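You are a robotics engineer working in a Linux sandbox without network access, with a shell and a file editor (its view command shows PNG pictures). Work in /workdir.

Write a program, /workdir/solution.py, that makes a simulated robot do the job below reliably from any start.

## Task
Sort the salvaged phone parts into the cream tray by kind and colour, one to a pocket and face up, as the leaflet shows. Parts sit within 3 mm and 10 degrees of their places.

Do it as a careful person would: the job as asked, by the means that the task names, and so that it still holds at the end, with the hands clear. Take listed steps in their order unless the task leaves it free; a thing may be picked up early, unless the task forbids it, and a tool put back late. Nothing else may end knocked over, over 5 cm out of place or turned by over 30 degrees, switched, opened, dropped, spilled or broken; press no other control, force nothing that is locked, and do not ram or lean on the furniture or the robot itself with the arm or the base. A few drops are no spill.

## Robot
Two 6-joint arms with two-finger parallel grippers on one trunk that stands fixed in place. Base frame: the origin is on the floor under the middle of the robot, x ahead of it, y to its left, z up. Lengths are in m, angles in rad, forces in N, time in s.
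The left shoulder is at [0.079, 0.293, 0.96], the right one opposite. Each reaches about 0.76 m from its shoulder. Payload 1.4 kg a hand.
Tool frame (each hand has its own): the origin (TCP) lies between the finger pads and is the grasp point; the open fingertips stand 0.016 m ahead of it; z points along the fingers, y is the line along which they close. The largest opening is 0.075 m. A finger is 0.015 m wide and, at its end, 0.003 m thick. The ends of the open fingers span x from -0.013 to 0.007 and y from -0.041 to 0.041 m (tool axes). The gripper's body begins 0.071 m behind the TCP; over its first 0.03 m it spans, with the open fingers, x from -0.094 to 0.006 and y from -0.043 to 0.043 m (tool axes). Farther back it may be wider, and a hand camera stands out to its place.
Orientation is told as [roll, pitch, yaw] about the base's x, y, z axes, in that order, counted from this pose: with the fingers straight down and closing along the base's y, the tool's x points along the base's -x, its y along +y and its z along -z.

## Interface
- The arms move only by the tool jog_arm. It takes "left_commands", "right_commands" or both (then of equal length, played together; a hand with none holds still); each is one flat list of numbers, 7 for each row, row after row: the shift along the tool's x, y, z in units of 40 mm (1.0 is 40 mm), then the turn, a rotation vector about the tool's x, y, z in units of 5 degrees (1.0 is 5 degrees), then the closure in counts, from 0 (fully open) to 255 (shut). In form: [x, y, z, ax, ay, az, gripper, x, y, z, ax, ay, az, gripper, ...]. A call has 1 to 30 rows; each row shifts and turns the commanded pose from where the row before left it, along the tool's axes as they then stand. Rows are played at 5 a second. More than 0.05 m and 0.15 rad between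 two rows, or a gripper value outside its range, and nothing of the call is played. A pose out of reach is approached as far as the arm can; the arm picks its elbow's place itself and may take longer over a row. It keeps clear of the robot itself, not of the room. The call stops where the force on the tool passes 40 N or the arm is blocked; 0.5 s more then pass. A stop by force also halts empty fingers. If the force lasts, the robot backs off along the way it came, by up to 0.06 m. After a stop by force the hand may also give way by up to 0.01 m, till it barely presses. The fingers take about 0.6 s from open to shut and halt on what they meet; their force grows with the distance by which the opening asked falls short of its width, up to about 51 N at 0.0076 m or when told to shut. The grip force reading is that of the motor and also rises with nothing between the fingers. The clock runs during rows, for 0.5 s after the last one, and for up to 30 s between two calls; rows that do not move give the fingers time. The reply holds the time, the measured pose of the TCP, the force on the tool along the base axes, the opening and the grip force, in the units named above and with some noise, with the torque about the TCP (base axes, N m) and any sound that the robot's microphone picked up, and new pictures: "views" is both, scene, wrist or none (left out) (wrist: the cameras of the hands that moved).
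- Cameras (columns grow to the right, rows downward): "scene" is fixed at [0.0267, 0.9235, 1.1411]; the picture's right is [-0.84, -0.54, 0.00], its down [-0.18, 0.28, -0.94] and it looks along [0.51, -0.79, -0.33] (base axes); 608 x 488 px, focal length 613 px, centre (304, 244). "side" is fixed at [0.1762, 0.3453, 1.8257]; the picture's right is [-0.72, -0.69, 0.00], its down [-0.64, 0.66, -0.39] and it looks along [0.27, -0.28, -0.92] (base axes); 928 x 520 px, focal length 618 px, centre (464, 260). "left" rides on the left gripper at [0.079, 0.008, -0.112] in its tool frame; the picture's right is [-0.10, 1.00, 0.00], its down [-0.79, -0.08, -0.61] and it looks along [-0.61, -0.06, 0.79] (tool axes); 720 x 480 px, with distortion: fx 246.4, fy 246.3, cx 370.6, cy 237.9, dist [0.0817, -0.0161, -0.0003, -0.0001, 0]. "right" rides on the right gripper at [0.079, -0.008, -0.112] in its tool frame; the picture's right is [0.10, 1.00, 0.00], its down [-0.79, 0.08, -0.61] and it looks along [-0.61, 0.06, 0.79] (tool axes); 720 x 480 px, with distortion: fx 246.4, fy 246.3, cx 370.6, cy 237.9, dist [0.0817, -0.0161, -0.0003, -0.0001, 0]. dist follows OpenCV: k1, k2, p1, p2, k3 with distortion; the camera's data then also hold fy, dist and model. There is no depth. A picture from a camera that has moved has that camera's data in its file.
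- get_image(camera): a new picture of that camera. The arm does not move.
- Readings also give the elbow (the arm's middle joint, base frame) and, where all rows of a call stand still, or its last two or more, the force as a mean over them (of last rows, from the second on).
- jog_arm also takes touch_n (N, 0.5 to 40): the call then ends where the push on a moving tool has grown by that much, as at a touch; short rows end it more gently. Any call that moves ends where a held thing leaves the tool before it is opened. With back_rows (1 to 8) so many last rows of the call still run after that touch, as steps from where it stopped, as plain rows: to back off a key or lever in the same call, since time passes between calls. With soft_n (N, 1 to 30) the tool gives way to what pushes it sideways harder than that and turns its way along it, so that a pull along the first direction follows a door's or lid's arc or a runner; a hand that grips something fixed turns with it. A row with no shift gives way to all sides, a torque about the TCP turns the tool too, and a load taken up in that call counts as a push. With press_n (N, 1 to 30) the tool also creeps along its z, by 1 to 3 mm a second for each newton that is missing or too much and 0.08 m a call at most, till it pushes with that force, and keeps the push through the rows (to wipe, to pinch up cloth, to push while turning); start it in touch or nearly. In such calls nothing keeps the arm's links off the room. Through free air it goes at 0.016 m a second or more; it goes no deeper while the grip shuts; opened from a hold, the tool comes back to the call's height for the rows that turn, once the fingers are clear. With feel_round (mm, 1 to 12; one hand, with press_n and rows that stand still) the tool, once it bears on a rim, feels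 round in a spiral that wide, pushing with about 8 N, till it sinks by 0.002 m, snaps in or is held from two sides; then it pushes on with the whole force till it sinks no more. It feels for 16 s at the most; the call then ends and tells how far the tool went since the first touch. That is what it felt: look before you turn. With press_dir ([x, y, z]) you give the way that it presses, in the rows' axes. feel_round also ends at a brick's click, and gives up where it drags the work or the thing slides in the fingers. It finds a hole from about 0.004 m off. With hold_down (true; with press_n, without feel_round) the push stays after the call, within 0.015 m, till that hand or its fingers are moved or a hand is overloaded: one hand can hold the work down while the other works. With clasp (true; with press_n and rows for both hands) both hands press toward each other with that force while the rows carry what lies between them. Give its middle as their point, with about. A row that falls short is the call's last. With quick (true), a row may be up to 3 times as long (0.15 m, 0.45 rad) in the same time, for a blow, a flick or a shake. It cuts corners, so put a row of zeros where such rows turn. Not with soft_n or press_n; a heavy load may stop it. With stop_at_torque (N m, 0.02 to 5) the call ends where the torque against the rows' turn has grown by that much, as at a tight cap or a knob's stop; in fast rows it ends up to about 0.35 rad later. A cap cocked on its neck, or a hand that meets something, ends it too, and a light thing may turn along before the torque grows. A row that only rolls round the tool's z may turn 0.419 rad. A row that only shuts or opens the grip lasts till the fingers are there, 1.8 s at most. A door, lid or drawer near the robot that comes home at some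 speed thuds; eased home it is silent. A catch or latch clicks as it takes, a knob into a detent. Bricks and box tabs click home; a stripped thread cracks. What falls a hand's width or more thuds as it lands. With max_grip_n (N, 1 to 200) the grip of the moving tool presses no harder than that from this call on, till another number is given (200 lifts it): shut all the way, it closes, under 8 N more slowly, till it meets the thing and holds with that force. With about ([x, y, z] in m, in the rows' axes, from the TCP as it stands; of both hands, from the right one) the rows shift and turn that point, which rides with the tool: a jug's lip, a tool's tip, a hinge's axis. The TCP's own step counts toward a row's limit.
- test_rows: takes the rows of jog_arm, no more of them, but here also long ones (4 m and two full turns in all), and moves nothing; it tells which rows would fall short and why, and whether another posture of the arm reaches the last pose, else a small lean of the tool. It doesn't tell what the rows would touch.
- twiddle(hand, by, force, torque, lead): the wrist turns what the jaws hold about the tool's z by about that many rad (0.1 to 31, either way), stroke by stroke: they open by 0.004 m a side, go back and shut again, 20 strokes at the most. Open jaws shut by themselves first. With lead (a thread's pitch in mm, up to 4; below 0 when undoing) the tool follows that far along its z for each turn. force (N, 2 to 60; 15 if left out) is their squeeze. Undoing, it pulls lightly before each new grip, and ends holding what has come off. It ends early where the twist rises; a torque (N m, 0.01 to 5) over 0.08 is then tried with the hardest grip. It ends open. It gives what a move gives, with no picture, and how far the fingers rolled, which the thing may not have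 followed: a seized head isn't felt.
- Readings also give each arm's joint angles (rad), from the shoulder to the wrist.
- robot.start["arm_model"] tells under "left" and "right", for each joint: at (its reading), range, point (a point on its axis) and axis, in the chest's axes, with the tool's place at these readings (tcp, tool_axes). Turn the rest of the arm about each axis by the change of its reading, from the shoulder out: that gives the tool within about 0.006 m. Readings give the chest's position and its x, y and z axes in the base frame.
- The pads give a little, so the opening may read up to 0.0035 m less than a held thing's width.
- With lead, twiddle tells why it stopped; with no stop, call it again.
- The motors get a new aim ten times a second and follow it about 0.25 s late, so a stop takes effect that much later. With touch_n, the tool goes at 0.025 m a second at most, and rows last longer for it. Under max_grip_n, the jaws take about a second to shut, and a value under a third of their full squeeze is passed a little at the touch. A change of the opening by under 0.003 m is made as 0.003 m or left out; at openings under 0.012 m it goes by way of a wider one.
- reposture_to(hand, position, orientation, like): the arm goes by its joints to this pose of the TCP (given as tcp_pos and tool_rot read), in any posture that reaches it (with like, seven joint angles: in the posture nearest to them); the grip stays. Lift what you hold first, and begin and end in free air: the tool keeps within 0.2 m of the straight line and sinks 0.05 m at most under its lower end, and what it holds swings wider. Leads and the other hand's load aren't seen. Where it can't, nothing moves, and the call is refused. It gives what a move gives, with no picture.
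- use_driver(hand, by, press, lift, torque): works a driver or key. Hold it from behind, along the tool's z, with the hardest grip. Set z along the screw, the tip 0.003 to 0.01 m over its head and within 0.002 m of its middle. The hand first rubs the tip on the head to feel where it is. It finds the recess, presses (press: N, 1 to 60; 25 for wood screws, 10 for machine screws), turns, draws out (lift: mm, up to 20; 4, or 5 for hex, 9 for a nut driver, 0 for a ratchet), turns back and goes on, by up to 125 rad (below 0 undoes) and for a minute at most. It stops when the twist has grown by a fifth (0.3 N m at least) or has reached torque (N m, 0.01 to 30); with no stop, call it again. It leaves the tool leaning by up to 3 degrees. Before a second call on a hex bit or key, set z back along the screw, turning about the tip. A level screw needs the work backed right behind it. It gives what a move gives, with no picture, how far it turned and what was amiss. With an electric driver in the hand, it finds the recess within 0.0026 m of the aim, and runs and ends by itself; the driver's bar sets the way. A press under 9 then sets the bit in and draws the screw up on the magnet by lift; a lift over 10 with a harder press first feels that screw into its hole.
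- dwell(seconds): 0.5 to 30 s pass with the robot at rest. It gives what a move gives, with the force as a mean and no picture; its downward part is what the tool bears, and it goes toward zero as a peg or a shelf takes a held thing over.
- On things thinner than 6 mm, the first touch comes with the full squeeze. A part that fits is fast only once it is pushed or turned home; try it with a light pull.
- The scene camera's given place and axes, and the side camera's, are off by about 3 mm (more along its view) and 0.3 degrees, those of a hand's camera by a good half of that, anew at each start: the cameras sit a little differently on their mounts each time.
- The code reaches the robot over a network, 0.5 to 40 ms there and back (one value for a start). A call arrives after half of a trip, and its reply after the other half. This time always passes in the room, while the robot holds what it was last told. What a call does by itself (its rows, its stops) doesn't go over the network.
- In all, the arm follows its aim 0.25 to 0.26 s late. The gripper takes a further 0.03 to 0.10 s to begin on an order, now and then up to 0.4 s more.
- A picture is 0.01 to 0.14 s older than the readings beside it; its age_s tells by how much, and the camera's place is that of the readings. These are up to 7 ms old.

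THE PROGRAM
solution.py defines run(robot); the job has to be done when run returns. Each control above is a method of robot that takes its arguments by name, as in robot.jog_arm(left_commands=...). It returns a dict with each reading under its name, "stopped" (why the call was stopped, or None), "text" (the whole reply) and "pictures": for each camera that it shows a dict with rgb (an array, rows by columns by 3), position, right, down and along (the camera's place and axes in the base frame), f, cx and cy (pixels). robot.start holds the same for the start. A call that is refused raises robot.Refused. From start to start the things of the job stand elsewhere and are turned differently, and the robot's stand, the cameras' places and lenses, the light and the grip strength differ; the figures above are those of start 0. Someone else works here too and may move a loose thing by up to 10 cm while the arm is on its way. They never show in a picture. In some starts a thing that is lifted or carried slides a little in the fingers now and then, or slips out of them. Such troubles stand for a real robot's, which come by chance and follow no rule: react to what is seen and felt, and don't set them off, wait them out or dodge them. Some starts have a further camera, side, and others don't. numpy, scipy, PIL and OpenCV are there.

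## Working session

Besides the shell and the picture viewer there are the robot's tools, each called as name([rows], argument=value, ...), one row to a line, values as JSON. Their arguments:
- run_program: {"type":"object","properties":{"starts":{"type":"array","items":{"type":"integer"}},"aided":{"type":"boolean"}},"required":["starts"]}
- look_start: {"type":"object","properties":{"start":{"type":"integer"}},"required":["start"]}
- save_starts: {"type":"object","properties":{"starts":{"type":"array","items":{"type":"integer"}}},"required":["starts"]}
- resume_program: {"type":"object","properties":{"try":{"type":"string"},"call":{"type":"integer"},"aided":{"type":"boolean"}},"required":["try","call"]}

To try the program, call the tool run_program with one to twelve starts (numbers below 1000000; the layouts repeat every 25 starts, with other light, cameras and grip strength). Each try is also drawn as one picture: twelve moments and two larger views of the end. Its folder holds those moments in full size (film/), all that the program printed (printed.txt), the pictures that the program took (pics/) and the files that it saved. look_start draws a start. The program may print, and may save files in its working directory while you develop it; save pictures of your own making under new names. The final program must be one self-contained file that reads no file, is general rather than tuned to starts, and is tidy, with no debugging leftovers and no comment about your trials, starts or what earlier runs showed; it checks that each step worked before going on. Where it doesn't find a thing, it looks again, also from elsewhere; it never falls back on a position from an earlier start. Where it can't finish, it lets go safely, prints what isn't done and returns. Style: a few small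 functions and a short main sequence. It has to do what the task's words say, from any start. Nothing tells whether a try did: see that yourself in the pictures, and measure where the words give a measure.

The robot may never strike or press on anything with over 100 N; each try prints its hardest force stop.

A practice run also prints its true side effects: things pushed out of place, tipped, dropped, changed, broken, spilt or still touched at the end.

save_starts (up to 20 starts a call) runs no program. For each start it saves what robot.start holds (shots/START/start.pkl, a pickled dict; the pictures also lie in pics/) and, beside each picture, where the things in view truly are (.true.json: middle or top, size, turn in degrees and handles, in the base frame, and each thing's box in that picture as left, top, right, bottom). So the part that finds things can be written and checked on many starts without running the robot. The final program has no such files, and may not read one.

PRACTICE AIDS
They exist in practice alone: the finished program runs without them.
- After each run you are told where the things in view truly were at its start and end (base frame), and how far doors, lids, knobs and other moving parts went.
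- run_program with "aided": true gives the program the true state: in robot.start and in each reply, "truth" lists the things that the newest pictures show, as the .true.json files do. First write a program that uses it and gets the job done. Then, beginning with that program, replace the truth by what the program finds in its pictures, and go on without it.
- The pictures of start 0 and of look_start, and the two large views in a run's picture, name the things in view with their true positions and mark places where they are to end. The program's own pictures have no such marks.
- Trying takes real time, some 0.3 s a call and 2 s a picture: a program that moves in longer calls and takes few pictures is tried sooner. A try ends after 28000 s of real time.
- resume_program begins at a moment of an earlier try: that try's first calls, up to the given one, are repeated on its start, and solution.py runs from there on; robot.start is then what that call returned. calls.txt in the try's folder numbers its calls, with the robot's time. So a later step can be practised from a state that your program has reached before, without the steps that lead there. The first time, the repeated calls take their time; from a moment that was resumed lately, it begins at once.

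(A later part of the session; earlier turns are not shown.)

```bash
cd /workdir/dev; wc -l p*.py; cat p1_geometry.py p2_vision.py
```

```text
  215 p1_geometry.py
  272 p2_vision.py
   45 p3_tray.py
  224 p4_arm.py
  117 p5_scene.py
  111 p6_plan.py
  359 p7_moves.py
 1343 total
"""Sorts the phone parts into the tray. All places are told from the middle of the tray's floor, where it is first seen."""
from copy import copy
from dataclasses import dataclass, replace
from itertools import product

import cv2
import numpy as np
from scipy.optimize import linprog
from scipy.spatial.transform import Rotation

MM = 1e-3
norm, inv = np.linalg.norm, np.linalg.inv


# ---------------------------------------------------------------- geometry

def unit(v):
    return v / (norm(v, axis=-1, keepdims=True) + 1e-12)


def turn(v):
    return Rotation.from_rotvec(v).as_matrix()


def pose(p, R=np.eye(3)):
    T = np.eye(4)
    T[:3, :3], T[:3, 3] = R, p
    return T


def level(p, yaw=0.0):
    return pose(p, turn([0, 0, yaw]))


def heading(T):
    return np.arctan2(-T[0, 1], T[1, 1])


def flattened(T, z=0):
    return level([*T[:2, 3], z], heading(T))


def apply(T, P):
    return P @ T[:3, :3].T + T[:3, 3]


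def moved(T, d):
    return pose(T[:3, 3] + d[:3], turn(d[3:]) @ T[:3, :3])


def raised(T, dz):
    return pose([0, 0, dz]) @ T


def diff(A, B):
    return np.r_[(A - B)[:3, 3], Rotation.from_matrix(A[:3, :3] @ B[:3, :3].T).as_rotvec()]


def gap(A, B):
    return norm((A - B)[:2, 3])


def rect(x0, x1, y0, y1):
    return np.array([(x0, y0), (x1, y0), (x1, y1), (x0, y1)], float)


def disc(r, x=0, y=0, n=16):
    a = (np.arange(n) + 0.5) * 2 * np.pi / n
    return np.c_[x + r * np.cos(a), y + r * np.sin(a)]


def rounded(x, y, r):
    corners = disc(r, n=24)
    return corners + np.sign(corners) * [x - r, y - r]


def edges(poly, z, inside=(0, 0, 0), depth=0, style=0, step=2.0):
    """Edge points of a polygon in mm: place, tangent, depth of the side below, style, and how the colour inside differs, if known."""
    rows = []
    for a, b, step in zip(poly, np.roll(poly, -1, 0), np.resize(step, len(poly))):
        n = max(1, int(norm(b - a) / step))
        rows += [[*(a + (b - a) * (i + 0.5) / n) * MM, z * MM, *(b - a) / norm(b - a), 0, depth * MM, style, *inside] for i in range(n)]
    return np.array(rows)


def placed(T, E):
    return np.c_[apply(T, E[:, :3]), E[:, 3:6] @ T[:3, :3].T, E[:, 6:]]


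def cells(P):
    """The index of points in a map of the whole table."""
    return tuple(np.clip(np.rint(P[..., :2] / MM).astype(int) + np.array(MAP) // 2, 0, np.array(MAP) - 1).T)


def paint(canvas, poly, T, value):
    """Fills a polygon (mm, in the frame T) on a map with a pixel for each mm and the origin at its middle."""
    xy = (poly @ T[:2, :2].T + T[:2, 3] / MM + np.array(canvas.shape) // 2)[:, ::-1]
    return cv2.fillPoly(canvas, [(xy * 16).round().astype(np.int32)], float(value), shift=4)


# ---------------------------------------------------------------- the things on the table (sizes in mm)

@dataclass(eq=False)
class Kind:
    name: str
    size: tuple
    edges: np.ndarray
    mark: np.ndarray  # the edges of what is printed in its pocket
    face: float  # the height of the face that is looked for, with its tinted shape, the holes in that, and spots to take its colour from
    tinted: np.ndarray
    holes: tuple
    spots: np.ndarray
    hues: dict = None  # log red / green and log blue / green
    symmetry: int = 1
    grip_at: tuple = (0, 0)  # where to take it by its ends, and by its sides
    tips: tuple = (-2.5, 0.8)  # the best and the greatest height of the fingertips over its underside
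    tumbled: bool = False

    @property
    def tall(self):
        return self.size[2] > 5


PLATE = np.array([(-11.5, -19.8), (-8.5, -22), (2, -22), (2, -12), (11.5, -12), (11.5, 3.7), (8, 3.7), (8, 15), (3, 15), (3, 22), (-11.5, 22)])
SHIELD, PORT = rect(-10.6, -2.3, 13.8, 21.7), rect(-11.5, -4.1, -4.5, 4.5)
WINDOW, RECESS, FRAME = rect(-5.4, 5.4, -15.4, 1.2), rect(-5.4, 5.4, 3.3, 15.6), rounded(16, 16, 8.2)
LINE, FACING, DYED = 1, 2, 3  # styles of edge: a printed line, one that shows only from its own side, the end of the part's own colour
DARK, LIGHT, GOLD, LENS, ORANGE = (-0.6, -0.6, -0.5), (0.6, 0.6, 0.5), (0.9, 0.4, -0.3), (-0.3, 0.3, 1.1), (0.75, 0, -0.75)
DYES = {'red': (0.91, 0.27, 0.32), 'yellow': (0.77, 0.59, 0.24), 'purple': (0.6, 0.39, 0.7)}
BOARD = Kind('board', (23, 44, 3.2),
             np.vstack([edges(PLATE, 0.7, DARK, 0.7), edges(SHIELD, 2.9), edges(PORT, 3.1),
                        edges(disc(2.2, -7.4, -9.5, 8), 2.2, GOLD), edges(rect(7.9, 9.5, -8.3, 2.3), 2.4, GOLD, step=2.5)]),
             edges(rect(-5.72, 5.72, -10.95, 10.95), 0, DARK, step=3.7), 1, PLATE, (SHIELD, PORT),
             np.array([*product((2, 4), range(-9, 14, 3)), *product((-6, -8), (7, 9, 11))]),
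             {'blue': (-0.38, 0.3), 'green': (-0.5, -0.48), 'black': (0.02, -0.04)}, grip_at=(-3.5, -4))
HOLDER = Kind('holder', (15, 36, 2),
              np.vstack([edges(rect(-7.3, 7.3, -18, 18), 1.5, depth=1.5, style=DYED, step=[1.2, 2.5]),
                         edges(WINDOW[::-1], 1.5, depth=1.5, style=DYED, step=[1.5, 2.5]), edges(rect(-4.5, 4.5, -15.4, -13), 1, DARK, step=[1.5, 2.5])[7:13]]),
              edges(rect(-3.8, 3.8, -8.95, 8.95), 0, DARK, step=3.5), 1.5, rect(-7.3, 7.3, -18, 18), (WINDOW,),
              np.array([*product((-6, 6), range(-16, 17, 4)), *product((-3, 0, 3), (-16.7, 3, 9, 16))]), {'red': (1.02, 0.1), 'yellow': (0.21, -0.72), 'purple': (0.34, 0.5)})
BEZEL = Kind('bezel', (32, 32, 3),
             np.vstack([edges(FRAME, 2.3, depth=2.3), edges(disc(9.5, n=24), 3, DARK), edges(disc(3.7, n=10), 3, LENS)]),
             edges(disc(7.44), 0, style=LINE), 3, disc(9.5), (), disc(13.5), symmetry=4)
MODULE = Kind('module', (14, 14, 7.5),
              np.vstack([edges(rect(-6.9, 6.9, -6.9, 6.9), 6, depth=6), edges(rect(-6.4, 6.4, -6.4, 6.4), 6, LIGHT, style=FACING),
                         edges(rect(-7, 7, -7, 7), 0.8, -np.array(GOLD), style=FACING), edges(disc(4.7), 7.3, DARK), edges(disc(2.1, n=10), 7.3, LENS)]),
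              edges(disc(2.8), 0, style=LINE), 7.2, disc(1.9), (), disc(6.2), symmetry=4, tips=(2.5, 4))
BODY, STRIPE, BASE = rect(-2.6, 3.6, -6.5, 6.5), rect(2.5, 4.4, -6.9, 6.9), rect(-7, 7, -7, 7)
ON_ITS_SIDE = Kind('module', (7.5, 14, 14),
                   np.vstack([edges(BODY, 13.5, depth=13, step=[1.5, 2]), edges(STRIPE, 13.8, ORANGE, step=1.5),
                              [[*corner * MM, z * MM, 0, 0, 1, 0, 0, 0, 0, 0] for corner in BODY for z in (2.5, 5.5, 8.5, 11.5)]]),
                   None, 13.7, rect(3, 4, -7, 7), (), disc(5) * [0, 1], grip_at=(-2, 0), tips=(2, 6), tumbled=True)
MODULE_BACK = Kind('module', (14, 14, 7.5), np.vstack([edges(BASE, 7.5), edges(BASE * 0.95, 7, DARK, 5.5, FACING)]),
                   None, 7.5, BASE, (), disc(5), symmetry=4, tips=(2, 3.5), tumbled=True)
BOARD_BACK = replace(BOARD, edges=edges(PLATE[::-1] * [1, -1], 3.1, DARK, 0.7), face=3.1, tinted=PLATE * [1, -1], holes=(),
                     spots=BOARD.spots * [1, -1], grip_at=(-3.5, 4), tumbled=True)
BEZEL_BACK = replace(BEZEL, edges=edges(FRAME, 3, depth=2.3), tinted=FRAME, tumbled=True)
HOLDER_BACK = replace(HOLDER, tumbled=True)


@dataclass(eq=False)
class Part:
    """A part where it lies, or as a pocket is to hold it. T is the middle of its underside."""
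    kind: Kind
    colour: str
    T: np.ndarray
    trust: float = 1

    def __str__(self):
        return f'{self.colour} {self.kind.name}' if self.kind.hues else self.kind.name

    @property
    def edges(self):
        E = self.kind.edges.copy()
        E[E[:, 7] == DYED, 8:] = DYES.get(self.colour, 0)
        return E

    def outline(self, margin=0):
        x, y = np.array(self.kind.size[:2]) / 2 + margin
        return rounded(x, y, 2 + margin + 6 * (self.kind.name == 'bezel'))

    def layer(self, z, margin=0, step=0.7):
        """A grid of points over the part, z mm above its underside."""
        x, y = (np.linspace(-half, half, int(2 * half / step) + 2) for half in np.array(self.kind.size[:2]) / 2 + margin)
        return np.stack(np.meshgrid(x, y, z), -1).reshape(-1, 3) * MM

    def touches(self, other, margin):
        a, b = ((part.outline(margin / 2) @ part.T[:2, :2].T + part.T[:2, 3] / MM).astype(np.float32) for part in (self, other))
        return cv2.intersectConvexConvex(a, b)[0] > 0

    def like(self, other):
        return self.kind.name == other.kind.name and self.colour == other.colour

    def fills(self, pocket):
        twist = abs((heading(inv(pocket.T) @ self.T) * self.kind.symmetry + np.pi) % (2 * np.pi) - np.pi) / self.kind.symmetry
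        face_up = self.T[2, 2] > 0.997 and not self.kind.tumbled
        return self.like(pocket) and face_up and twist < 0.16 and gap(self.T, pocket.T) < 0.0021 and self.T[2, 3] < 0.0014

    def hides(self, other):
        """Whether other is only another sighting of this part, or of a piece of it."""
        if other.kind.tall:
            return gap(self.T, other.T) < 0.013 and (self.kind.tall or other.trust < self.trust / 2)
        return gap(self.T, other.T) < (0.012 if other.trust > 0.7 * self.trust else 0.031) and (not self.kind.tall or other.kind is BEZEL)


POCKETS = [Part(kind, colour, pose([x * MM, y * MM, 0])) for kind, colour, x, y in (
    [(BOARD, c, x, y) for c, y in (('blue', 100.3), ('green', 0), ('black', -100.3)) for x in (86.9, 47.8)]
    + [(HOLDER, c, x, y) for c, x in (('red', -7.35), ('yellow', -42.45), ('purple', -77.55)) for y in (-65.2, -124.35)]
    + [(BEZEL, 'black', x, y) for x in (-17.4, -68.55) for y in (43.1, -3.05)]
    + [(MODULE, 'black', x, y) for x in (-17.4, -68.55) for y in (135.5, 97.3)])]
TABLE, MAT_TOP, RIB_TOP, WALL = -7 * MM, -4 * MM, 3 * MM, 3 * MM
MAP = (641, 1201)
RIM, FLOOR = rounded(114.5, 173.5, 30), rounded(102, 160, 18)
DIVIDERS = [rect(18, 24.5, -165, 165), rect(-108, 20, 70, 76.5), rect(-108, 20, -35.5, -29)]
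MAT, RIBS = rounded(160, 95, 12), [rect(-148, 156, y - 9, y + 9) for y in (-46, 46)]


# ---------------------------------------------------------------- pictures

def finger_edges(width):
    lines = np.array([[(-11, 0.05, 9.3), (-26, 0.45, -7.5)], [(6.3, 3.9, 9), (6.3, 7.6, -11)], [(6.3, 10.3, -19), (6.3, 19.6, -41)]]) * MM
    return np.array([[*(a + (b - a) * t), *(b - a) / norm(b - a), 0, 0, 0, 0, 0] for side in (1, -1)
                     for a, b in (lines + [0, width / 2, 0]) * [1, side, 1] for t in np.linspace(0, 1, 12)])


def gripper_hulls(width):
    finger = np.array([(7, 0, 16), (7, 4, 16), (-8, 0, 15), (7, 9, -14), (-30, 0, -14)]) * MM
    root = np.array([(7, 0, -14), (7, 9, -14), (-30, 0, -14), (7, 26, -57), (7, 26, -75), (-60, 0, -45), (-60, 0, -75), (7, 0, -75)]) * MM
    body = np.array(list(product((12, -94), (-50, 50), (-70, -150)))) * MM
    return [(h + [0, width / 2, 0]) * [1, s, 1] for h in (finger, root) for s in (1, -1)] + [body]


def sample(img, uv):
    uv = uv.astype(np.float32)
    return cv2.remap(img, uv[..., 0], uv[..., 1], cv2.INTER_CUBIC if img.dtype == np.float32 else cv2.INTER_NEAREST)


class View:
    """A hand camera's picture, with its pose T, the tray's pose if T was taken from that, and a mask of what the gripper leaves free."""

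    def __init__(self, picture, mount=None, width=0):
        axes = np.array([picture[k] for k in ('right', 'down', 'along')]).T
        self.lens, self.T = picture, pose(picture['position'], Rotation.from_matrix(axes).as_matrix())
        self.img = cv2.GaussianBlur(picture['rgb'].astype(np.float32), (0, 0), 0.6)
        self.tray, self.free = None, np.ones(self.img.shape[:2], np.uint8)
        for hull in gripper_hulls(width) if mount is not None else []:
            cv2.fillConvexPoly(self.free, cv2.convexHull(self.pixels(hull, mount).round().astype(np.int32)), 0)
        self.free = cv2.erode(self.free, np.ones((3, 3)), borderValue=0)

    def pixels(self, P, T=None):
        T = self.T if T is None else T
        q = (P - T[:3, 3]) @ T[:3, :3]
        x, y = np.moveaxis(q[..., :2] / np.maximum(q[..., 2:], 1e-2), -1, 0)
        k1, k2, p1, p2, _ = self.lens['dist']
        r2 = np.minimum(x * x + y * y, 3.6)
        d = 1 + k1 * r2 + k2 * r2 * r2
        x, y = x * d + 2 * p1 * x * y + p2 * (r2 + 2 * x * x), y * d + p1 * (r2 + 2 * y * y) + 2 * p2 * x * y
        return np.stack([self.lens['f'] * x + self.lens['cx'], self.lens['fy'] * y + self.lens['cy']], -1)

    def shows(self, E):
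        """Which of these points are in sight."""
        return sample(self.free, self.pixels(E[None, :, :3]))[0] > 0

    def steepness(self, P):
        """The sine of the angle at which the camera looks down on points."""
        sight = self.T[:3, 3] - P
        return sight[..., 2] / norm(sight, axis=-1)

    def shows_well(self, part):
        return self.shows(placed(part.T, part.kind.edges)).mean() > 0.85 and self.steepness(part.T[:3, 3]) > 0.42

    def from_above(self, middle, shape):
        """The picture as a map of the level plane through middle, a pixel to the mm, and where that map is of use."""
        xs, ys = ((np.arange(n) - n // 2) * MM for n in shape)
        P = middle + np.stack(np.broadcast_arrays(xs[:, None], ys, 0), -1)
        uv = self.pixels(P)
        return np.maximum(sample(self.img, uv), 0), sample(self.free, uv) * (norm(P - self.T[:3, 3], axis=2) < 0.3)

    def profiles(self, E, T, shifts):
        """Edge strength across each visible model edge, and how far a change of T shifts that edge."""
        P, t = E[:, :3].copy(), E[:, 3:6]
        sight = apply(inv(T), self.T[:3, 3]) - P
        facing = (sight * np.cross(t, [0, 0, 1])).sum(1) / norm(sight, axis=1)
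        P[:, 2] -= (facing > 0) * E[:, 6]
        P = apply(T, P)
        uv = self.pixels(P)
        D = np.stack([self.pixels(P + step) - uv for step in np.eye(3) * 1e-5], 2) * 1e5
        n = unit(np.einsum('ijk,ik->ij', D, t @ T[:3, :3].T)[:, ::-1] * [1, -1])
        g = np.einsum('ij,ijk->ik', n, D)
        across = np.arange(shifts[0] - 2, shifts[-1] + 2.1, 0.5)
        colours = sample(self.img, uv[:, None] + across[:, None] * n[:, None])
        step, outside = colours[:, 5:-3] - colours[:, 3:-5], unit(colours[:, :3].mean(1) + 1)
        dye = unit(E[:, 8:] - outside * (E[:, 8:] * outside).sum(1, keepdims=True))  # a contrast that is blind to shadows on the ground
        contrast = np.where(E[:, 7:8] == DYED, 2.2 * dye - 0.22 * outside, E[:, 8:])
        step = np.where(E[:, 8:].any(1)[:, None], np.einsum('ijk,ik->ij', step, contrast), norm(step, axis=2))
        line = (colours[:, 8:] + colours[:, :-8] - 2 * colours[:, 4:-4]).mean(2)
        seen = (sample(self.free, uv[None])[0] > 0) & ((E[:, 7] != FACING) | (facing > 0.2))
        return np.maximum(np.where(E[:, 7:8] == LINE, line, step), 0)[seen], np.c_[g, np.cross(P - T[:3, 3], g)][seen]


def search(S, J, shifts, sigma):
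    """The change of pose, sampled within about sigma, that puts the most edges on strong ones."""
    S, best, dice = S / (S + 30), np.zeros(6), np.random.default_rng(0)
    for spread in (1.3, 0.5, 0.25, 0.12):
        D = best + dice.normal(size=(800, 6)) * sigma * spread
        D[0] = best
        k = np.clip((D @ J.T - shifts[0]) * 2 + 0.5, 0, len(shifts) - 1).astype(int)
        best = D[(S[np.arange(len(S)), k].mean(1) - 0.002 * ((D / sigma) ** 2).sum(1)).argmax()]
    return best


def nearest_peaks(S, shifts):
    peaks = np.where((S[:, 1:-1] >= S[:, 2:]) & (S[:, 1:-1] > S[:, :-2]), S[:, 1:-1], 0)
    i, k = np.arange(len(S)), (peaks * np.exp(-(shifts[1:-1] / shifts[-1]) ** 2)).argmax(1)
    a, b, c = S[i, k], S[i, k + 1], S[i, k + 2]
    return shifts[k + 1] + 0.25 * np.clip((a - c) / np.minimum(a - 2 * b + c, -1e-6), -1, 1), np.clip((peaks[i, k] - 6) / 14, 0, 1)


def fit(E, prior, views, sigma, reaches=(8, 3, 2, 1.5)):
    """Moves an edge model onto the pictures. Gives its pose, the share of edges that agree, and the information matrix."""
    T, sigma = prior, np.array(sigma)
    stiffness = np.diag(sigma ** -2)
    for reach in reaches:
        shifts = np.arange(-reach, reach + 0.1, 0.5)
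        S, J = (np.vstack(a) for a in zip(*[view.profiles(E, T, shifts) for view in views]))
        if len(S) < 8:
            return prior, 0, np.zeros((6, 6))
        if reach > 4:
            T = moved(T, search(S, J, shifts, sigma))
            continue
        e, weight = nearest_peaks(S, shifts)
        d = np.zeros(6)
        for scale in (0.6, 0.4, 0.3, 0.25):
            w = weight / (1 + ((e - J @ d) / (scale * reach)) ** 2) ** 2 / 0.5 ** 2
            H = J.T @ (w[:, None] * J)
            d = np.linalg.solve(H + stiffness, J.T @ (w * e) - stiffness @ diff(T, prior))
        T = moved(T, d)
    return T, (weight * np.exp(-((e - J @ d) / 0.7) ** 2)).sum() / max(len(S), 20), H


# ---------------------------------------------------------------- finding things

LYING, RESTING = [0.002, 0.002, 0.002, 0.05, 0.05, 0.12], [0.001, 0.001, 0.0008, 0.02, 0.02, 0.1]


def matches(feature, valid, poly, holes, yaws, least):
    """Poses on a map at which the feature is high in a shape and low around it, with their correlation, the best first."""
    half, scores = int(norm(poly, axis=1).max() + 4), []
    feature, valid = (cv2.copyMakeBorder(m.astype(np.float32), *[half] * 4, cv2.BORDER_CONSTANT) for m in (feature, valid))
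    for yaw in yaws:
        T = level([0, 0, 0], yaw)
        shape = paint(np.zeros((2 * half + 1,) * 2, np.float32), poly, T, 1)
        window = cv2.dilate(shape, np.ones((7, 7)))
        for hole in holes:
            paint(shape, hole, T, 0)
        n = window.sum()
        shape = (shape - shape.sum() / n) * window
        both, mean, square = (cv2.matchTemplate(m, t / n, cv2.TM_CCORR) for m, t in ((feature, shape), (feature, window), (feature ** 2, window)))
        scores.append(both / np.sqrt((square - mean ** 2 + 0.02) * (shape ** 2).sum() / n))
    best, which = np.max(scores, 0) * valid[half:-half, half:-half], np.argmax(scores, 0)
    peaks = np.argwhere((best == cv2.dilate(best, np.ones((13, 13)))) & (best > least))
    return [(level([*(p - np.array(best.shape) // 2) * MM, 0], yaws[which[*p]]), best[*p]) for p in sorted(peaks, key=lambda p: -best[*p])]


def colour_of(kind, T, view):
    """The colour of a part of this kind at T, or None if the picture shows something else there. Bezels and modules count as black."""
    def logs(spots):
        return np.log(np.maximum(sample(view.img, view.pixels(apply(T, np.c_[spots, [kind.face] * len(spots)] * MM))[None])[0], 0) + 12)

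    def off(seen, hue):
        return norm(seen[:, ::2] - seen[:, 1:2] - hue, axis=1)

    seen = logs(kind.spots)
    if kind.hues:
        votes = {colour: (np.minimum(off(seen, hue), off(seen, np.multiply(hue, 1.4))) < 0.14 + 0.3 * norm(hue)).mean()
                 for colour, hue in kind.hues.items()}
        return max(votes, key=votes.get) if max(votes.values()) > 0.2 else None
    if kind is BEZEL_BACK:
        right = np.vstack([logs(kind.spots * r) for r in (0.2, 0.55, 0.9)]).std(0).max() < 0.08 and off(seen, 0).mean() < 0.3
    elif kind is MODULE_BACK:
        right = (np.median(seen, 0) @ [[1, 0], [0, 1], [-1, -1]] > [1.06, 0.65]).all()
    elif kind is ON_ITS_SIDE:
        right = off(seen, 0).mean() < 0.25 and (np.median(logs(kind.spots + [3.4, 0]) - seen, 0) @ [[1, 1], [0, 0], [0, -1]] > 0.35).all()
    else:
        lens, ring, body = (logs(kind.spots * r) for r in (0.14, 0.54, 0.95))
        plain = np.percentile(off(ring, 0), 75) < 0.25 and ((body - ring).mean(1) > 0.15).mean() > 0.7
        right = plain and (np.median(lens, 0) - np.percentile(ring, 30, 0)) @ [-0.5, -0.5, 1] > 0.08
    return 'black' if right else None


def shows_recess(view, holder):
    """Whether a picture shows a wall of the recess that tells a holder's face from its back."""
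    T, dips = fit(holder.edges, holder.T, [view], LYING)[0], []
    for a, b in zip(RECESS, np.roll(RECESS, -1, 0)):
        P = np.linspace(a, b, 14)[2:-2] + np.arange(-1.5, 4, 0.25)[:, None, None] * unit(b - a)[::-1] * [-1, 1]
        across = np.log(sample(view.img, view.pixels(apply(T, np.insert(P, 2, HOLDER.face, 2) * MM))).mean(1).clip(0) + 8)
        dips.append((np.minimum(across[:8], across[14:]) - across[6:14]).max())
    return max(dips) > 0.12


def slid(T, eye, z):
    """The pose that the eye sees in the same direction at the height z."""
    return pose(eye + (T[:3, 3] - eye) * (z - eye[2]) / (T[2, 3] - eye[2]), T[:3, :3])


def resting(part, T, ground):
    """The pose in which a part at T comes to rest on the ground."""
    P = part.layer(0, -1.2, 2.5) @ T[:3, :3].T
    *slope, z = linprog([0, 0, 1], -np.c_[P[:, :2], np.ones(len(P))], -ground[cells(P + T[:3, 3])], bounds=(-0.8, 0.8)).x
    R = Rotation.align_vectors([[*-np.array(slope), 1]], [T[:3, 2]])[0].as_matrix()
    return pose([*T[:2, 3], z], R @ T[:3, :3])


def refit(part, T, like, view, sigma):
    """Fits a part from the height and tilt of the pose like, with its face where the picture shows that of T."""
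    face = np.array([0, 0, part.kind.face * MM])
    T = slid(pose(apply(T, face), like[:3, :3]), view.T[:3, 3], apply(like, face)[2]) @ pose(-face)
    return fit(part.edges, T, [view], sigma, (5, 3, 2, 1.5))[:2]


def aslant(part, T, view, ground):
    """The best fit for a part that may lie on something unknown. A module is too small to show its distance: tipped, it is taken to touch the ground."""
    tilts = [(0, 0), *disc(0.35, n=6), *disc(0.7, n=10)]
    likes = [T] + [pose([0, 0, z], turn([*tilt, 0]) @ turn([0, 0, heading(T) + yaw]))
                   for z, tilt, yaw in product((-0.002, 0.004), tilts, (0, 0.8) if part.kind is MODULE else (0,))]
    best = max((refit(part, T, like, view, [0.002] * 3 + [0.1, 0.1, 0.25]) for like in likes), key=lambda f: f[1])[0]
    best, share = max((refit(part, best, raised(best, dz), view, LYING) for dz in (-0.003, 0, 0.003)), key=lambda f: f[1])
    if part.kind is MODULE and best[2, 2] < 0.94:
        underside = apply(best, part.layer(0))
        best = refit(part, best, raised(best, ground[cells(underside)].min() - underside[:, 2].min()), view, RESTING)[0]
    return best, share


def locate(part, view, ground, spread, enough):
    """A part's pose near part.T and the share of its edges that agree. It rests on the ground, unless not enough of them agree with that."""
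    T = fit(part.edges, part.T, [view], [spread, spread, 0.001, 0.02, 0.02, 0.1], (max(5, spread * 3000), 5, 3, 2, 1.5))[0]
    rests = [resting(part, moved(T, [*shift, 0, 0, 0, 0]), ground) for shift in [(0, 0), *disc(0.003, n=6), *disc(0.007, n=8)]]
    firsts = [refit(part, T, rest, view, RESTING)[0] for rest in {tuple(np.rint(rest[2] * [12, 12, 0, 700])): rest for rest in rests}.values()]
    best = max((refit(part, S, resting(part, S, ground), view, RESTING) for S in firsts), key=lambda f: f[1] + 0.06 * (f[0][2, 2] > 0.999))
    free = aslant(part, T, view, ground) if best[1] < enough else best
    return free if free[1] > max(best[1] + 0.12, 0.56) else best


def find_parts(view, ground, lost):
    """The parts that a picture seems to show, each with how well its shape matched. The kinds named as lost may also lie tumbled."""
    eye, found = view.T[:3, 3], []
    middle = np.r_[eye[:2] + 0.1 * view.T[:2, 2], 0.003]
    img, valid = view.from_above(middle, (341, 421))
    red, green, blue = np.moveaxis(np.log(img + 12), 2, 0)
    ungreen = 2 * red - 5.2 * green + 2.8 * blue
    features = [(BOARD, -blue, 0.38), (BOARD, ungreen, 0.38), (BOARD_BACK, -blue, 0.5), (BOARD_BACK, ungreen, 0.5),
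                (HOLDER, red - np.minimum(green, blue), 0.35),
                (BEZEL, -green, 0.38), (BEZEL_BACK, -2 * green, 0.5), (BEZEL_BACK, 4 * (blue - red), 0.5), (BEZEL_BACK, red - blue, 0.5),
                (MODULE, 3 * blue - 1.5 * (red + green), 0.29), (ON_ITS_SIDE, 2 * red - 1.2 * blue, 0.3), (MODULE_BACK, red - blue, 0.5)]
    for kind, feature, least in features:
        if not valid.any() or kind.tumbled and kind.name not in lost:
            continue
        feature = np.where(valid, feature - np.median(feature[valid > 0]), 0)
        round_shape = kind in (BEZEL, MODULE)
        yaws = np.radians([0] if round_shape else np.arange(0, 360 / kind.symmetry, 12))
        for T, score in matches(feature, valid, kind.tinted, kind.holes, yaws, least)[:30]:
            T = pose(middle) @ T
            for _ in range(2):
                T = slid(T, eye, ground[cells(T[:3, 3])] + kind.face * MM)
            T = raised(T, -kind.face * MM)
            if view.shows_well(Part(kind, None, T)) and (colour := colour_of(kind, T, view)):
                starts = [T @ level([0, 0, 0], a) for a in np.radians([0, 22, 45, 68] if round_shape else [0, 180])]
                T, share, _ = max((fit(Part(kind, colour, S).edges, S, [view], LYING, (5, 3, 2, 1.5)) for S in starts), key=lambda f: f[1])
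                found += [(Part(kind, colour, T, share * score), score)] if share > 0.27 else []
    return sorted(found, key=lambda f: -f[0].trust)


def find_mat(views):
    """The pose of the blue mat in these pictures, or None."""
    total, count = np.zeros(MAP), np.zeros(MAP)
    for view in views:
        img, valid = view.from_above([0, 0, MAT_TOP], MAP)
        total, count = total + valid * np.log((img[..., 2] + 12) / (img[..., 0] + 12)), count + valid
    if not count.any():
        return None
    blueness = total / np.maximum(count, 1)
    blue = (blueness > np.percentile(blueness[count > 0], 35) + 0.3) & (count > 0)
    for outline in cv2.findContours(cv2.morphologyEx(blue.T.astype(np.uint8), cv2.MORPH_OPEN, np.ones((9, 9))), cv2.RETR_EXTERNAL, cv2.CHAIN_APPROX_SIMPLE)[0]:
        a, b, c, _ = sorted((cv2.boxPoints(cv2.minAreaRect(outline)) - np.array(MAP) // 2) * MM, key=lambda p: p[0])
        if abs(norm(a - b) - 0.19) < 0.012 and norm(c - a) > 0.22:
            yaw = np.arctan((a - b)[0] / (b - a)[1])
            return level([*(a + b) / 2, 0], yaw) @ pose([0.16, 0, 0])
```

```bash
cd /workdir/dev; cat p3_tray.py p4_arm.py
```

```text
LABELS = {'blue': (-1.1, -0.6, -0.1), 'green': (-1, -0.4, -1), 'black': (-1.4, -1.3, -1.2),
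          'red': (-0.2, -1.3, -1.1), 'yellow': (0, -0.2, -0.8), 'purple': (-0.5, -0.9, -0.1)}
MARKS = np.vstack([placed(pocket.T, pocket.kind.mark) for pocket in POCKETS])


def find_tray(view):
    """The tray's pose in a picture, from its coloured labels, or None."""
    tint = np.log((view.img + 8) / (cv2.medianBlur(view.lens['rgb'], 41) + 8.0))
    count, blobs, stats, centres = cv2.connectedComponentsWithStats((tint.min(2) < -0.45) * view.free)
    pairs = []
    for i in range(1, count):
        if 15 < stats[i, 4] < 1500:
            colour = np.median(tint[blobs == i], 0)
            name = max(LABELS, key=lambda c: colour @ LABELS[c] / norm(LABELS[c]))
            pairs += [(*pocket.T[:3, 3], *centres[i]) for pocket in POCKETS[:12] if pocket.colour == name]
    if len(pairs) < 10:
        return None
    P, uv = np.hsplit(np.array(pairs), [3])
    K = np.array([[view.lens['f'], 0, view.lens['cx']], [0, view.lens['fy'], view.lens['cy']], [0, 0, 1]])
    dist, dice, best = np.array(view.lens['dist']), np.random.default_rng(0), (4, None)
    rays = np.insert(cv2.undistortPoints(uv[:, None].copy(), K, dist)[:, 0], 2, 1, 1) @ view.T[:3, :3].T
    shifts = -rays * view.T[2, 3] / rays[:, 2:] - P  # true pairs of a label and a blob put the tray in about the same place
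    groups = [np.flatnonzero(norm(shifts - shift, axis=1) < 0.035) for shift in shifts]
    for pick in (dice.choice(group, 3, replace=False) for group in groups if len(group) > 4 for _ in range(60)):
        for r, t in zip(*cv2.solveP3P(P[pick], uv[pick], K, dist, cv2.SOLVEPNP_AP3P)[1:]):
            T = view.T @ pose(t.ravel(), turn(np.nan_to_num(r.ravel())))
            if np.trace(T[:3, :3]) > 2.88 and abs(T[2, 3]) < 0.1:
                best = max(best, (np.exp(-((view.pixels(apply(T, P)) - uv) ** 2).sum(1) / 9).sum(), T), key=lambda b: b[0])
    if best[1] is not None:
        T, share, _ = fit(MARKS, best[1], [view], [0.002] * 3 + [0.01] * 3, (6, 3, 2, 1.5))
        return T if share > 0.55 else None


def refind_tray(view, tray, pockets, landmarks):
    """The pose of a tray that has been shifted, from the dark labels and parts on its floor, or None."""
    img, valid = view.from_above(tray[:3, 3], (441, 561))
    brightness = np.log(img.min(2) + 25)
    feature = np.where(valid, np.minimum(brightness - cv2.medianBlur(np.uint8(brightness * 40), 61) / 40, 0), 0)
    yaws = heading(tray) + np.radians(np.arange(-36, 37, 3))
    for T, _ in matches(feature, np.ones_like(valid), FLOOR, pockets, yaws, 0.02)[:3]:
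        T, share, _ = fit(placed(inv(tray), landmarks), pose(tray[:3, 3]) @ T, [view], [0.003, 0.003, 0.001, 0.005, 0.005, 0.025], (12, 5, 3, 2, 1.5))
        if share > 0.48 and view.shows(placed(T @ inv(tray), landmarks)).sum() > 80:
            return flattened(T)


# ---------------------------------------------------------------- arms

JOINTS = [0, 1, 3, 4, 5, 6]
DOWN = np.diag([-1.0, 1.0, -1.0])
TIP, CAMERA = np.array([0.007, 0, 0.016]), np.array([0.079, 0, -0.112])  # the fingers' foremost corner and the camera, in the tool's frame
BELLY = np.array([(-0.092 * t - 0.008, y, 0.015 - 0.083 * t) for t in np.linspace(0.5, 1, 10) for y in np.linspace(-0.045, 0.045, 15)])  # lowest in a backward lean
BULK = np.array([(x, y, z) for x, z in ((0.06, -0.15), (-0.1, -0.1)) for y in (-0.02, 0.02)])  # what comes nearest to the trunk
WIDE, GRIP_FORCE = 0.075, 12
LAG, SAG = np.array([4.5, 18.5, 8.5, 6, 7, 7]) / 1000, np.array([0, 4, 0, 1, 0, 0]) / 1000  # how far friction and weight keep each joint off its aim
SCATTER, BACKLASH = np.array([2, 3, 4.5, 3, 2.5, 2]) / 1000, 0.0033
# An arm's reading errors: six joint offsets, the hand's pose on the wrist, the size of the backlash, the place of the base.
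ERROR_SIGMA = np.r_[[0.015] * 6, [0.005] * 3, [0.04] * 3, 0.4, 0.2, 0.2, 0.005]
FOUND = 0.42  # the share of a model's edges that must agree with a picture
MODEL_NOISE = np.diag(np.square([0.0008] * 3 + [0.0035] * 3))


def hand(tip, yaw=0.0, lean=0.0):
    """The tool's pose with the fingertips at tip, pointing down and, by lean, ahead."""
    R = turn([0, 0, yaw]) @ turn([0, -lean, 0]) @ DOWN
    return pose(np.asarray(tip) - R @ TIP, R)


class Arm:
    """One arm. It learns from its camera where the hand truly is, and allows for friction when it moves."""

    def __init__(self, robot, side):
        self.robot, self.side, self.sign = robot, side, 1 if side == 'left' else -1
        model = robot.start['arm_model'][side]
        chest = pose(robot.start['chest position'], Rotation.from_matrix(np.array(robot.start['chest axes']).T).as_matrix())
        self.zero, self.limits = np.array(model['at'])[JOINTS], np.array(model['range'])[JOINTS]
        self.points, self.axes = apply(chest, np.array(model['point'])[JOINTS]), np.array(model['axis'])[JOINTS] @ chest[:3, :3].T
        self.axes /= norm(self.axes, axis=1, keepdims=True)
        self.tool = chest @ pose(model['tcp'], Rotation.from_matrix(np.array(model['tool_axes']).T).as_matrix())
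        self.errors, self.doubt = np.r_[np.zeros(15), -0.727], np.diag(ERROR_SIGMA ** 2)
        self.fix, self.slack, self.opening, self.q, self.parked = np.eye(4), 0.0, WIDE, self.zero, False
        self.read(robot.start)
        self.aim, self.steps, self.urge, self.mishaps = self.q, 0, np.zeros(6), []
        self.mount = self.given_mount = inv(self.forward(self.q)[0]) @ View(robot.start['pictures'][side]).T

    def forward(self, q):
        T, axes, points = np.eye(4), [], []
        for R, axis, point in zip(turn(self.axes * (q - self.zero)[:, None]), self.axes, self.points):
            axes.append(T[:3, :3] @ axis)
            points.append(apply(T, point))
            T = T @ pose(point - R @ point, R)
        T = T @ self.tool
        return T, np.hstack([np.cross(axes, T[:3, 3] - points), axes]).T

    def model(self, q, slack, errors):
        T, J = self.forward(q + errors[:6] + np.eye(6)[0] * slack * (1 + errors[12]))
        return pose(errors[13:]) @ T @ moved(np.eye(4), errors[6:12]), J

    def true(self, q):
        T, J = self.model(q, self.slack, self.errors)
        return self.fix @ T, J

    @property
    def T(self):
        return self.true(self.q)[0]

    @property
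    def base(self):
        return self.errors[13:]

    def solve(self, T, place, q):
        for _ in range(15):
            F, J = place(q)
            e = diff(T, F)
            if abs(e).max() < 2e-5:
                return q
            d = np.linalg.solve(J.T @ J + 1e-6 * np.eye(6), J.T @ e)
            q = np.clip(q + d / max(1, abs(d).max() / 0.7), *self.limits.T)

    def joints(self, T, margin=0.015):
        """The readings at which the hand is truly at T with the elbow bent, as a straight arm sways. None if out of reach."""
        dx, dy = (T[:3, 3] - self.base - self.points[0])[:2]
        azimuth = np.arctan2(dy, dx)
        roll = (heading(T) - azimuth + np.pi) % (2 * np.pi) - np.pi
        q = self.solve(T, self.true, np.array([-azimuth * self.sign, 0.8, 1.4, 0.5, 1.57, roll * self.sign]))
        if q is not None and q[2] > 0.42 + 2 * margin and (abs(q - self.limits.mean(1)) < np.ptp(self.limits, axis=1) / 2 - margin).all():
            return q

    def strain(self, T):
        """How awkward a pose is: infinite near the leaflet, table or trunk and out of reach, and higher where something went wrong before."""
        beyond = apply(T, TIP)[0] - 0.055
        near_leaflet = abs(T[1, 3]) < 0.25 and np.arcsin(T[0, 2]) < min(0.53, max(9 * beyond, 4 * beyond) - 0.02)
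        near_table = T[2, 0] < -0.78 or apply(T, BELLY[-15:])[:, 2].min() < 0.018
        near_trunk = (apply(T, BULK) - self.base)[:, 0].min() < 0.2
        if near_leaflet or near_table or near_trunk or (q := self.joints(T, 0.12)) is None:
            return np.inf
        limits = (abs(2 * (q - self.limits.mean(1)) / np.ptp(self.limits, axis=1)) ** 4).sum() / 2
        return limits + 0.25 / (q[2] - 0.4) + sum(np.exp(-norm(diff(T, M) * [20, 20, 0, 4, 4, 4]) ** 2) * 0.7 for M in self.mishaps)

    def read(self, reply):
        T = pose(reply[self.side + '_tcp_pos'], Rotation.from_euler('xyz', reply[self.side + '_tool_rot']).as_matrix() @ DOWN)
        q = np.array(reply[self.side + '_joint angles'])[JOINTS]
        F, J = self.forward(q)
        weights = np.array([20, 20, 20, 4, 4, 4])
        q = q + np.linalg.lstsq(np.vstack([J * weights[:, None], np.eye(6)]), np.r_[diff(T, F) * weights, np.zeros(6)], rcond=None)[0]
        self.slack = np.clip(self.slack + self.q[0] - q[0], -BACKLASH, BACKLASH)
        self.q, self.width = q, reply[self.side + '_grip_width']

    def jog(self, steps, **options):
        rows = [float(v) for step in steps for v in (*step, 255 * (1 - self.opening / WIDE))]
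        reply = self.robot.jog_arm(**{self.side + '_commands': rows}, views='none', **options)
        self.read(reply)
        if reply['stopped']:
            self.aim, self.steps = self.q, 0
        return not reply['stopped']

    def drive(self, aim):
        """Takes the commanded pose to that of the joint angles aim, with an even rise or fall. False if the arm was stopped."""
        A, *rough, B = (self.forward(q)[0] for q in np.linspace(self.aim, aim, 7))
        n = int(max(6 * max(map(gap, [A] + rough, rough + [B])) / 0.035, abs(A - B)[2, 3] / 0.012, abs(aim - self.aim).sum() / 0.14)) + 1
        path = [self.forward(q)[0] for q in np.linspace(self.aim, aim, n + 1)]
        path = [raised(T, z - T[2, 3]) for T, z in zip(path, np.linspace(A[2, 3], B[2, 3], n + 1))]
        steps = [diff(inv(a) @ b, np.eye(4)) / ([0.04] * 3 + [np.radians(5)] * 3) for a, b in zip(path, path[1:] + [B])]
        self.aim = aim
        return all(self.jog(steps[i:i + 30]) for i in range(0, len(steps), 30))

    def step(self, change):
        """Turns the joints by change, allowing for their friction, and learns from the result where the robot's own aim lies."""
        way, before = np.sign(change) * (abs(change) > 0.001), self.q
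        urge = np.maximum(self.urge * way, 0)
        if not self.drive(self.q + change + way * (LAG + urge) - SAG):
            return False
        turned = (self.q - before) * way > 0.001
        self.steps, self.urge = self.steps + 1, way * np.minimum(urge + 0.003, 0.018) * ~turned
        self.aim = self.aim + turned * np.clip(self.q + way * LAG - SAG - self.aim, -0.02, 0.02) * max(0.12, 1 / (self.steps + 0.5))
        return True

    def miss(self, T):
        """From the fingertips' pose to theirs at T."""
        return diff(T @ pose(TIP), self.T @ pose(TIP))

    def go(self, T, within=0.008, tries=4):
        if gap(T, self.T) > 0.05:
            self.fix = np.eye(4)
        for _ in range(tries):
            q = self.joints(T)
            if q is None or not self.step(q - self.q):
                return False
            if norm(self.miss(T)[:3]) < within:
                return True
        return False

    def settle(self, T, within, depth, tries=16):
        """Creeps up on T, to within so much sideways and in height. As a joint that turns stops a little off, it turns few of them."""
        weights = 1 / np.array([within, within, depth, 0.05, 0.05, 0.045])
        if norm(self.miss(T)[3:]) > 0.12:
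            self.go(raised(T, 0.01))
        for leeway in np.linspace(1, 1.7, tries):
            F, J = self.true(self.q)
            miss = self.miss(T) * weights
            if max(norm(miss[:2]), *abs(miss[2:])) < leeway:
                return True
            J = np.vstack([J[:3] + np.cross(J[3:].T, F[:3, :3] @ TIP).T, J[3:]]) * weights[:, None]
            changes = [np.linalg.pinv(J * used) @ miss * used for used in list(product((0, 1), repeat=6))[1:]]
            if not self.step(min(changes, key=lambda d: norm(miss - J @ d) ** 2 + norm(J * (SCATTER * (d != 0) + 0.1 * abs(d))) ** 2 / 2)):
                break
        return False

    def shut(self):
        self.opening = 0
        self.jog([np.zeros(6)], max_grip_n=GRIP_FORCE)

    def open(self, by):
        self.opening = min(self.width + by, WIDE)
        self.jog([np.zeros(6)])

    def reckoned(self, view):
        return self.model(view.q, view.slack, self.errors)[0]

    def look(self):
        view = View(self.robot.get_image(camera=self.side)['pictures'][self.side], self.mount, self.width)
        q = self.solve(view.T @ inv(self.given_mount), self.forward, self.q)
        view.q, view.slack = self.q if q is None else q, self.slack
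        view.T = self.fix @ self.reckoned(view) @ self.mount
        return view

    def find_fingers(self, view):
        """Sets where the camera sits on the hand, from the outlines of the open fingers."""
        bare = View(view.lens)
        bare.T = self.given_mount
        T, share, _ = fit(finger_edges(self.width), np.eye(4), [bare], [0.002] * 3 + [0.003] * 3, (9, 3, 2, 1.5))
        if share > 0.6:
            view.T = view.T @ inv(self.mount) @ inv(T) @ self.given_mount
            self.mount = inv(T) @ self.given_mount
        return share > 0.6

    def sight(self, view, landmarks):
        """The hand's pose by the landmarks in a picture, the share of them that agree (None if few are in sight) and the information."""
        centre, steepness = pose((view.T @ inv(self.mount))[:3, 3]), view.steepness(landmarks[:, :3]) * view.shows(landmarks)
        landmarks = landmarks[steepness > np.clip(np.sort(steepness)[-80], 0.25, 0.4)]
        if len(landmarks) < 40:
            return None, None, None
        near, far = (fit(placed(inv(centre), landmarks), centre, [view], np.repeat([0.0025, 0.008], 3) * spread, (*reaches, 5, 3, 2, 1.5))
                     for spread, reaches in ((1, [12]), (2, [20, 8])))
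        T, share, H = far if far[1] > max(near[1] + 0.15, 0.5 if len(landmarks) > 100 else 0.65) else near
        return centre @ inv(T) @ view.T @ inv(self.mount), share, H

    def learn(self, view, seen, H):
        """Updates the reading errors from a picture that showed the hand's pose with information H. False if they can't explain it."""
        noise, errors = inv(H + np.eye(6)) + MODEL_NOISE, self.errors
        for _ in range(4):
            F = self.model(view.q, view.slack, errors)[0]
            J = np.array([diff(self.model(view.q, view.slack, errors + d)[0], F) * 1e5 for d in np.eye(16) * 1e-5]).T
            surprise, weight = diff(seen, F) + J @ (errors - self.errors), inv(J @ self.doubt @ J.T + noise)
            gain = self.doubt @ J.T @ weight
            before, errors = errors, self.errors + gain @ surprise
            if abs(errors - before).max() < 0.005:
                break
        if surprise @ weight @ surprise > 40:
            return False
        self.errors, self.doubt = errors, self.doubt - gain @ J @ self.doubt
        return True

    def adopt(self, view, seen, H):
        """Takes the hand's pose from a picture, as far as that tells it better than the readings."""
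        F = self.reckoned(view)
        T = moved(F, np.linalg.solve(H + inv(MODEL_NOISE) / 2, H @ diff(seen, F)))
        view.T, self.fix = T @ self.mount, T @ inv(F)
```

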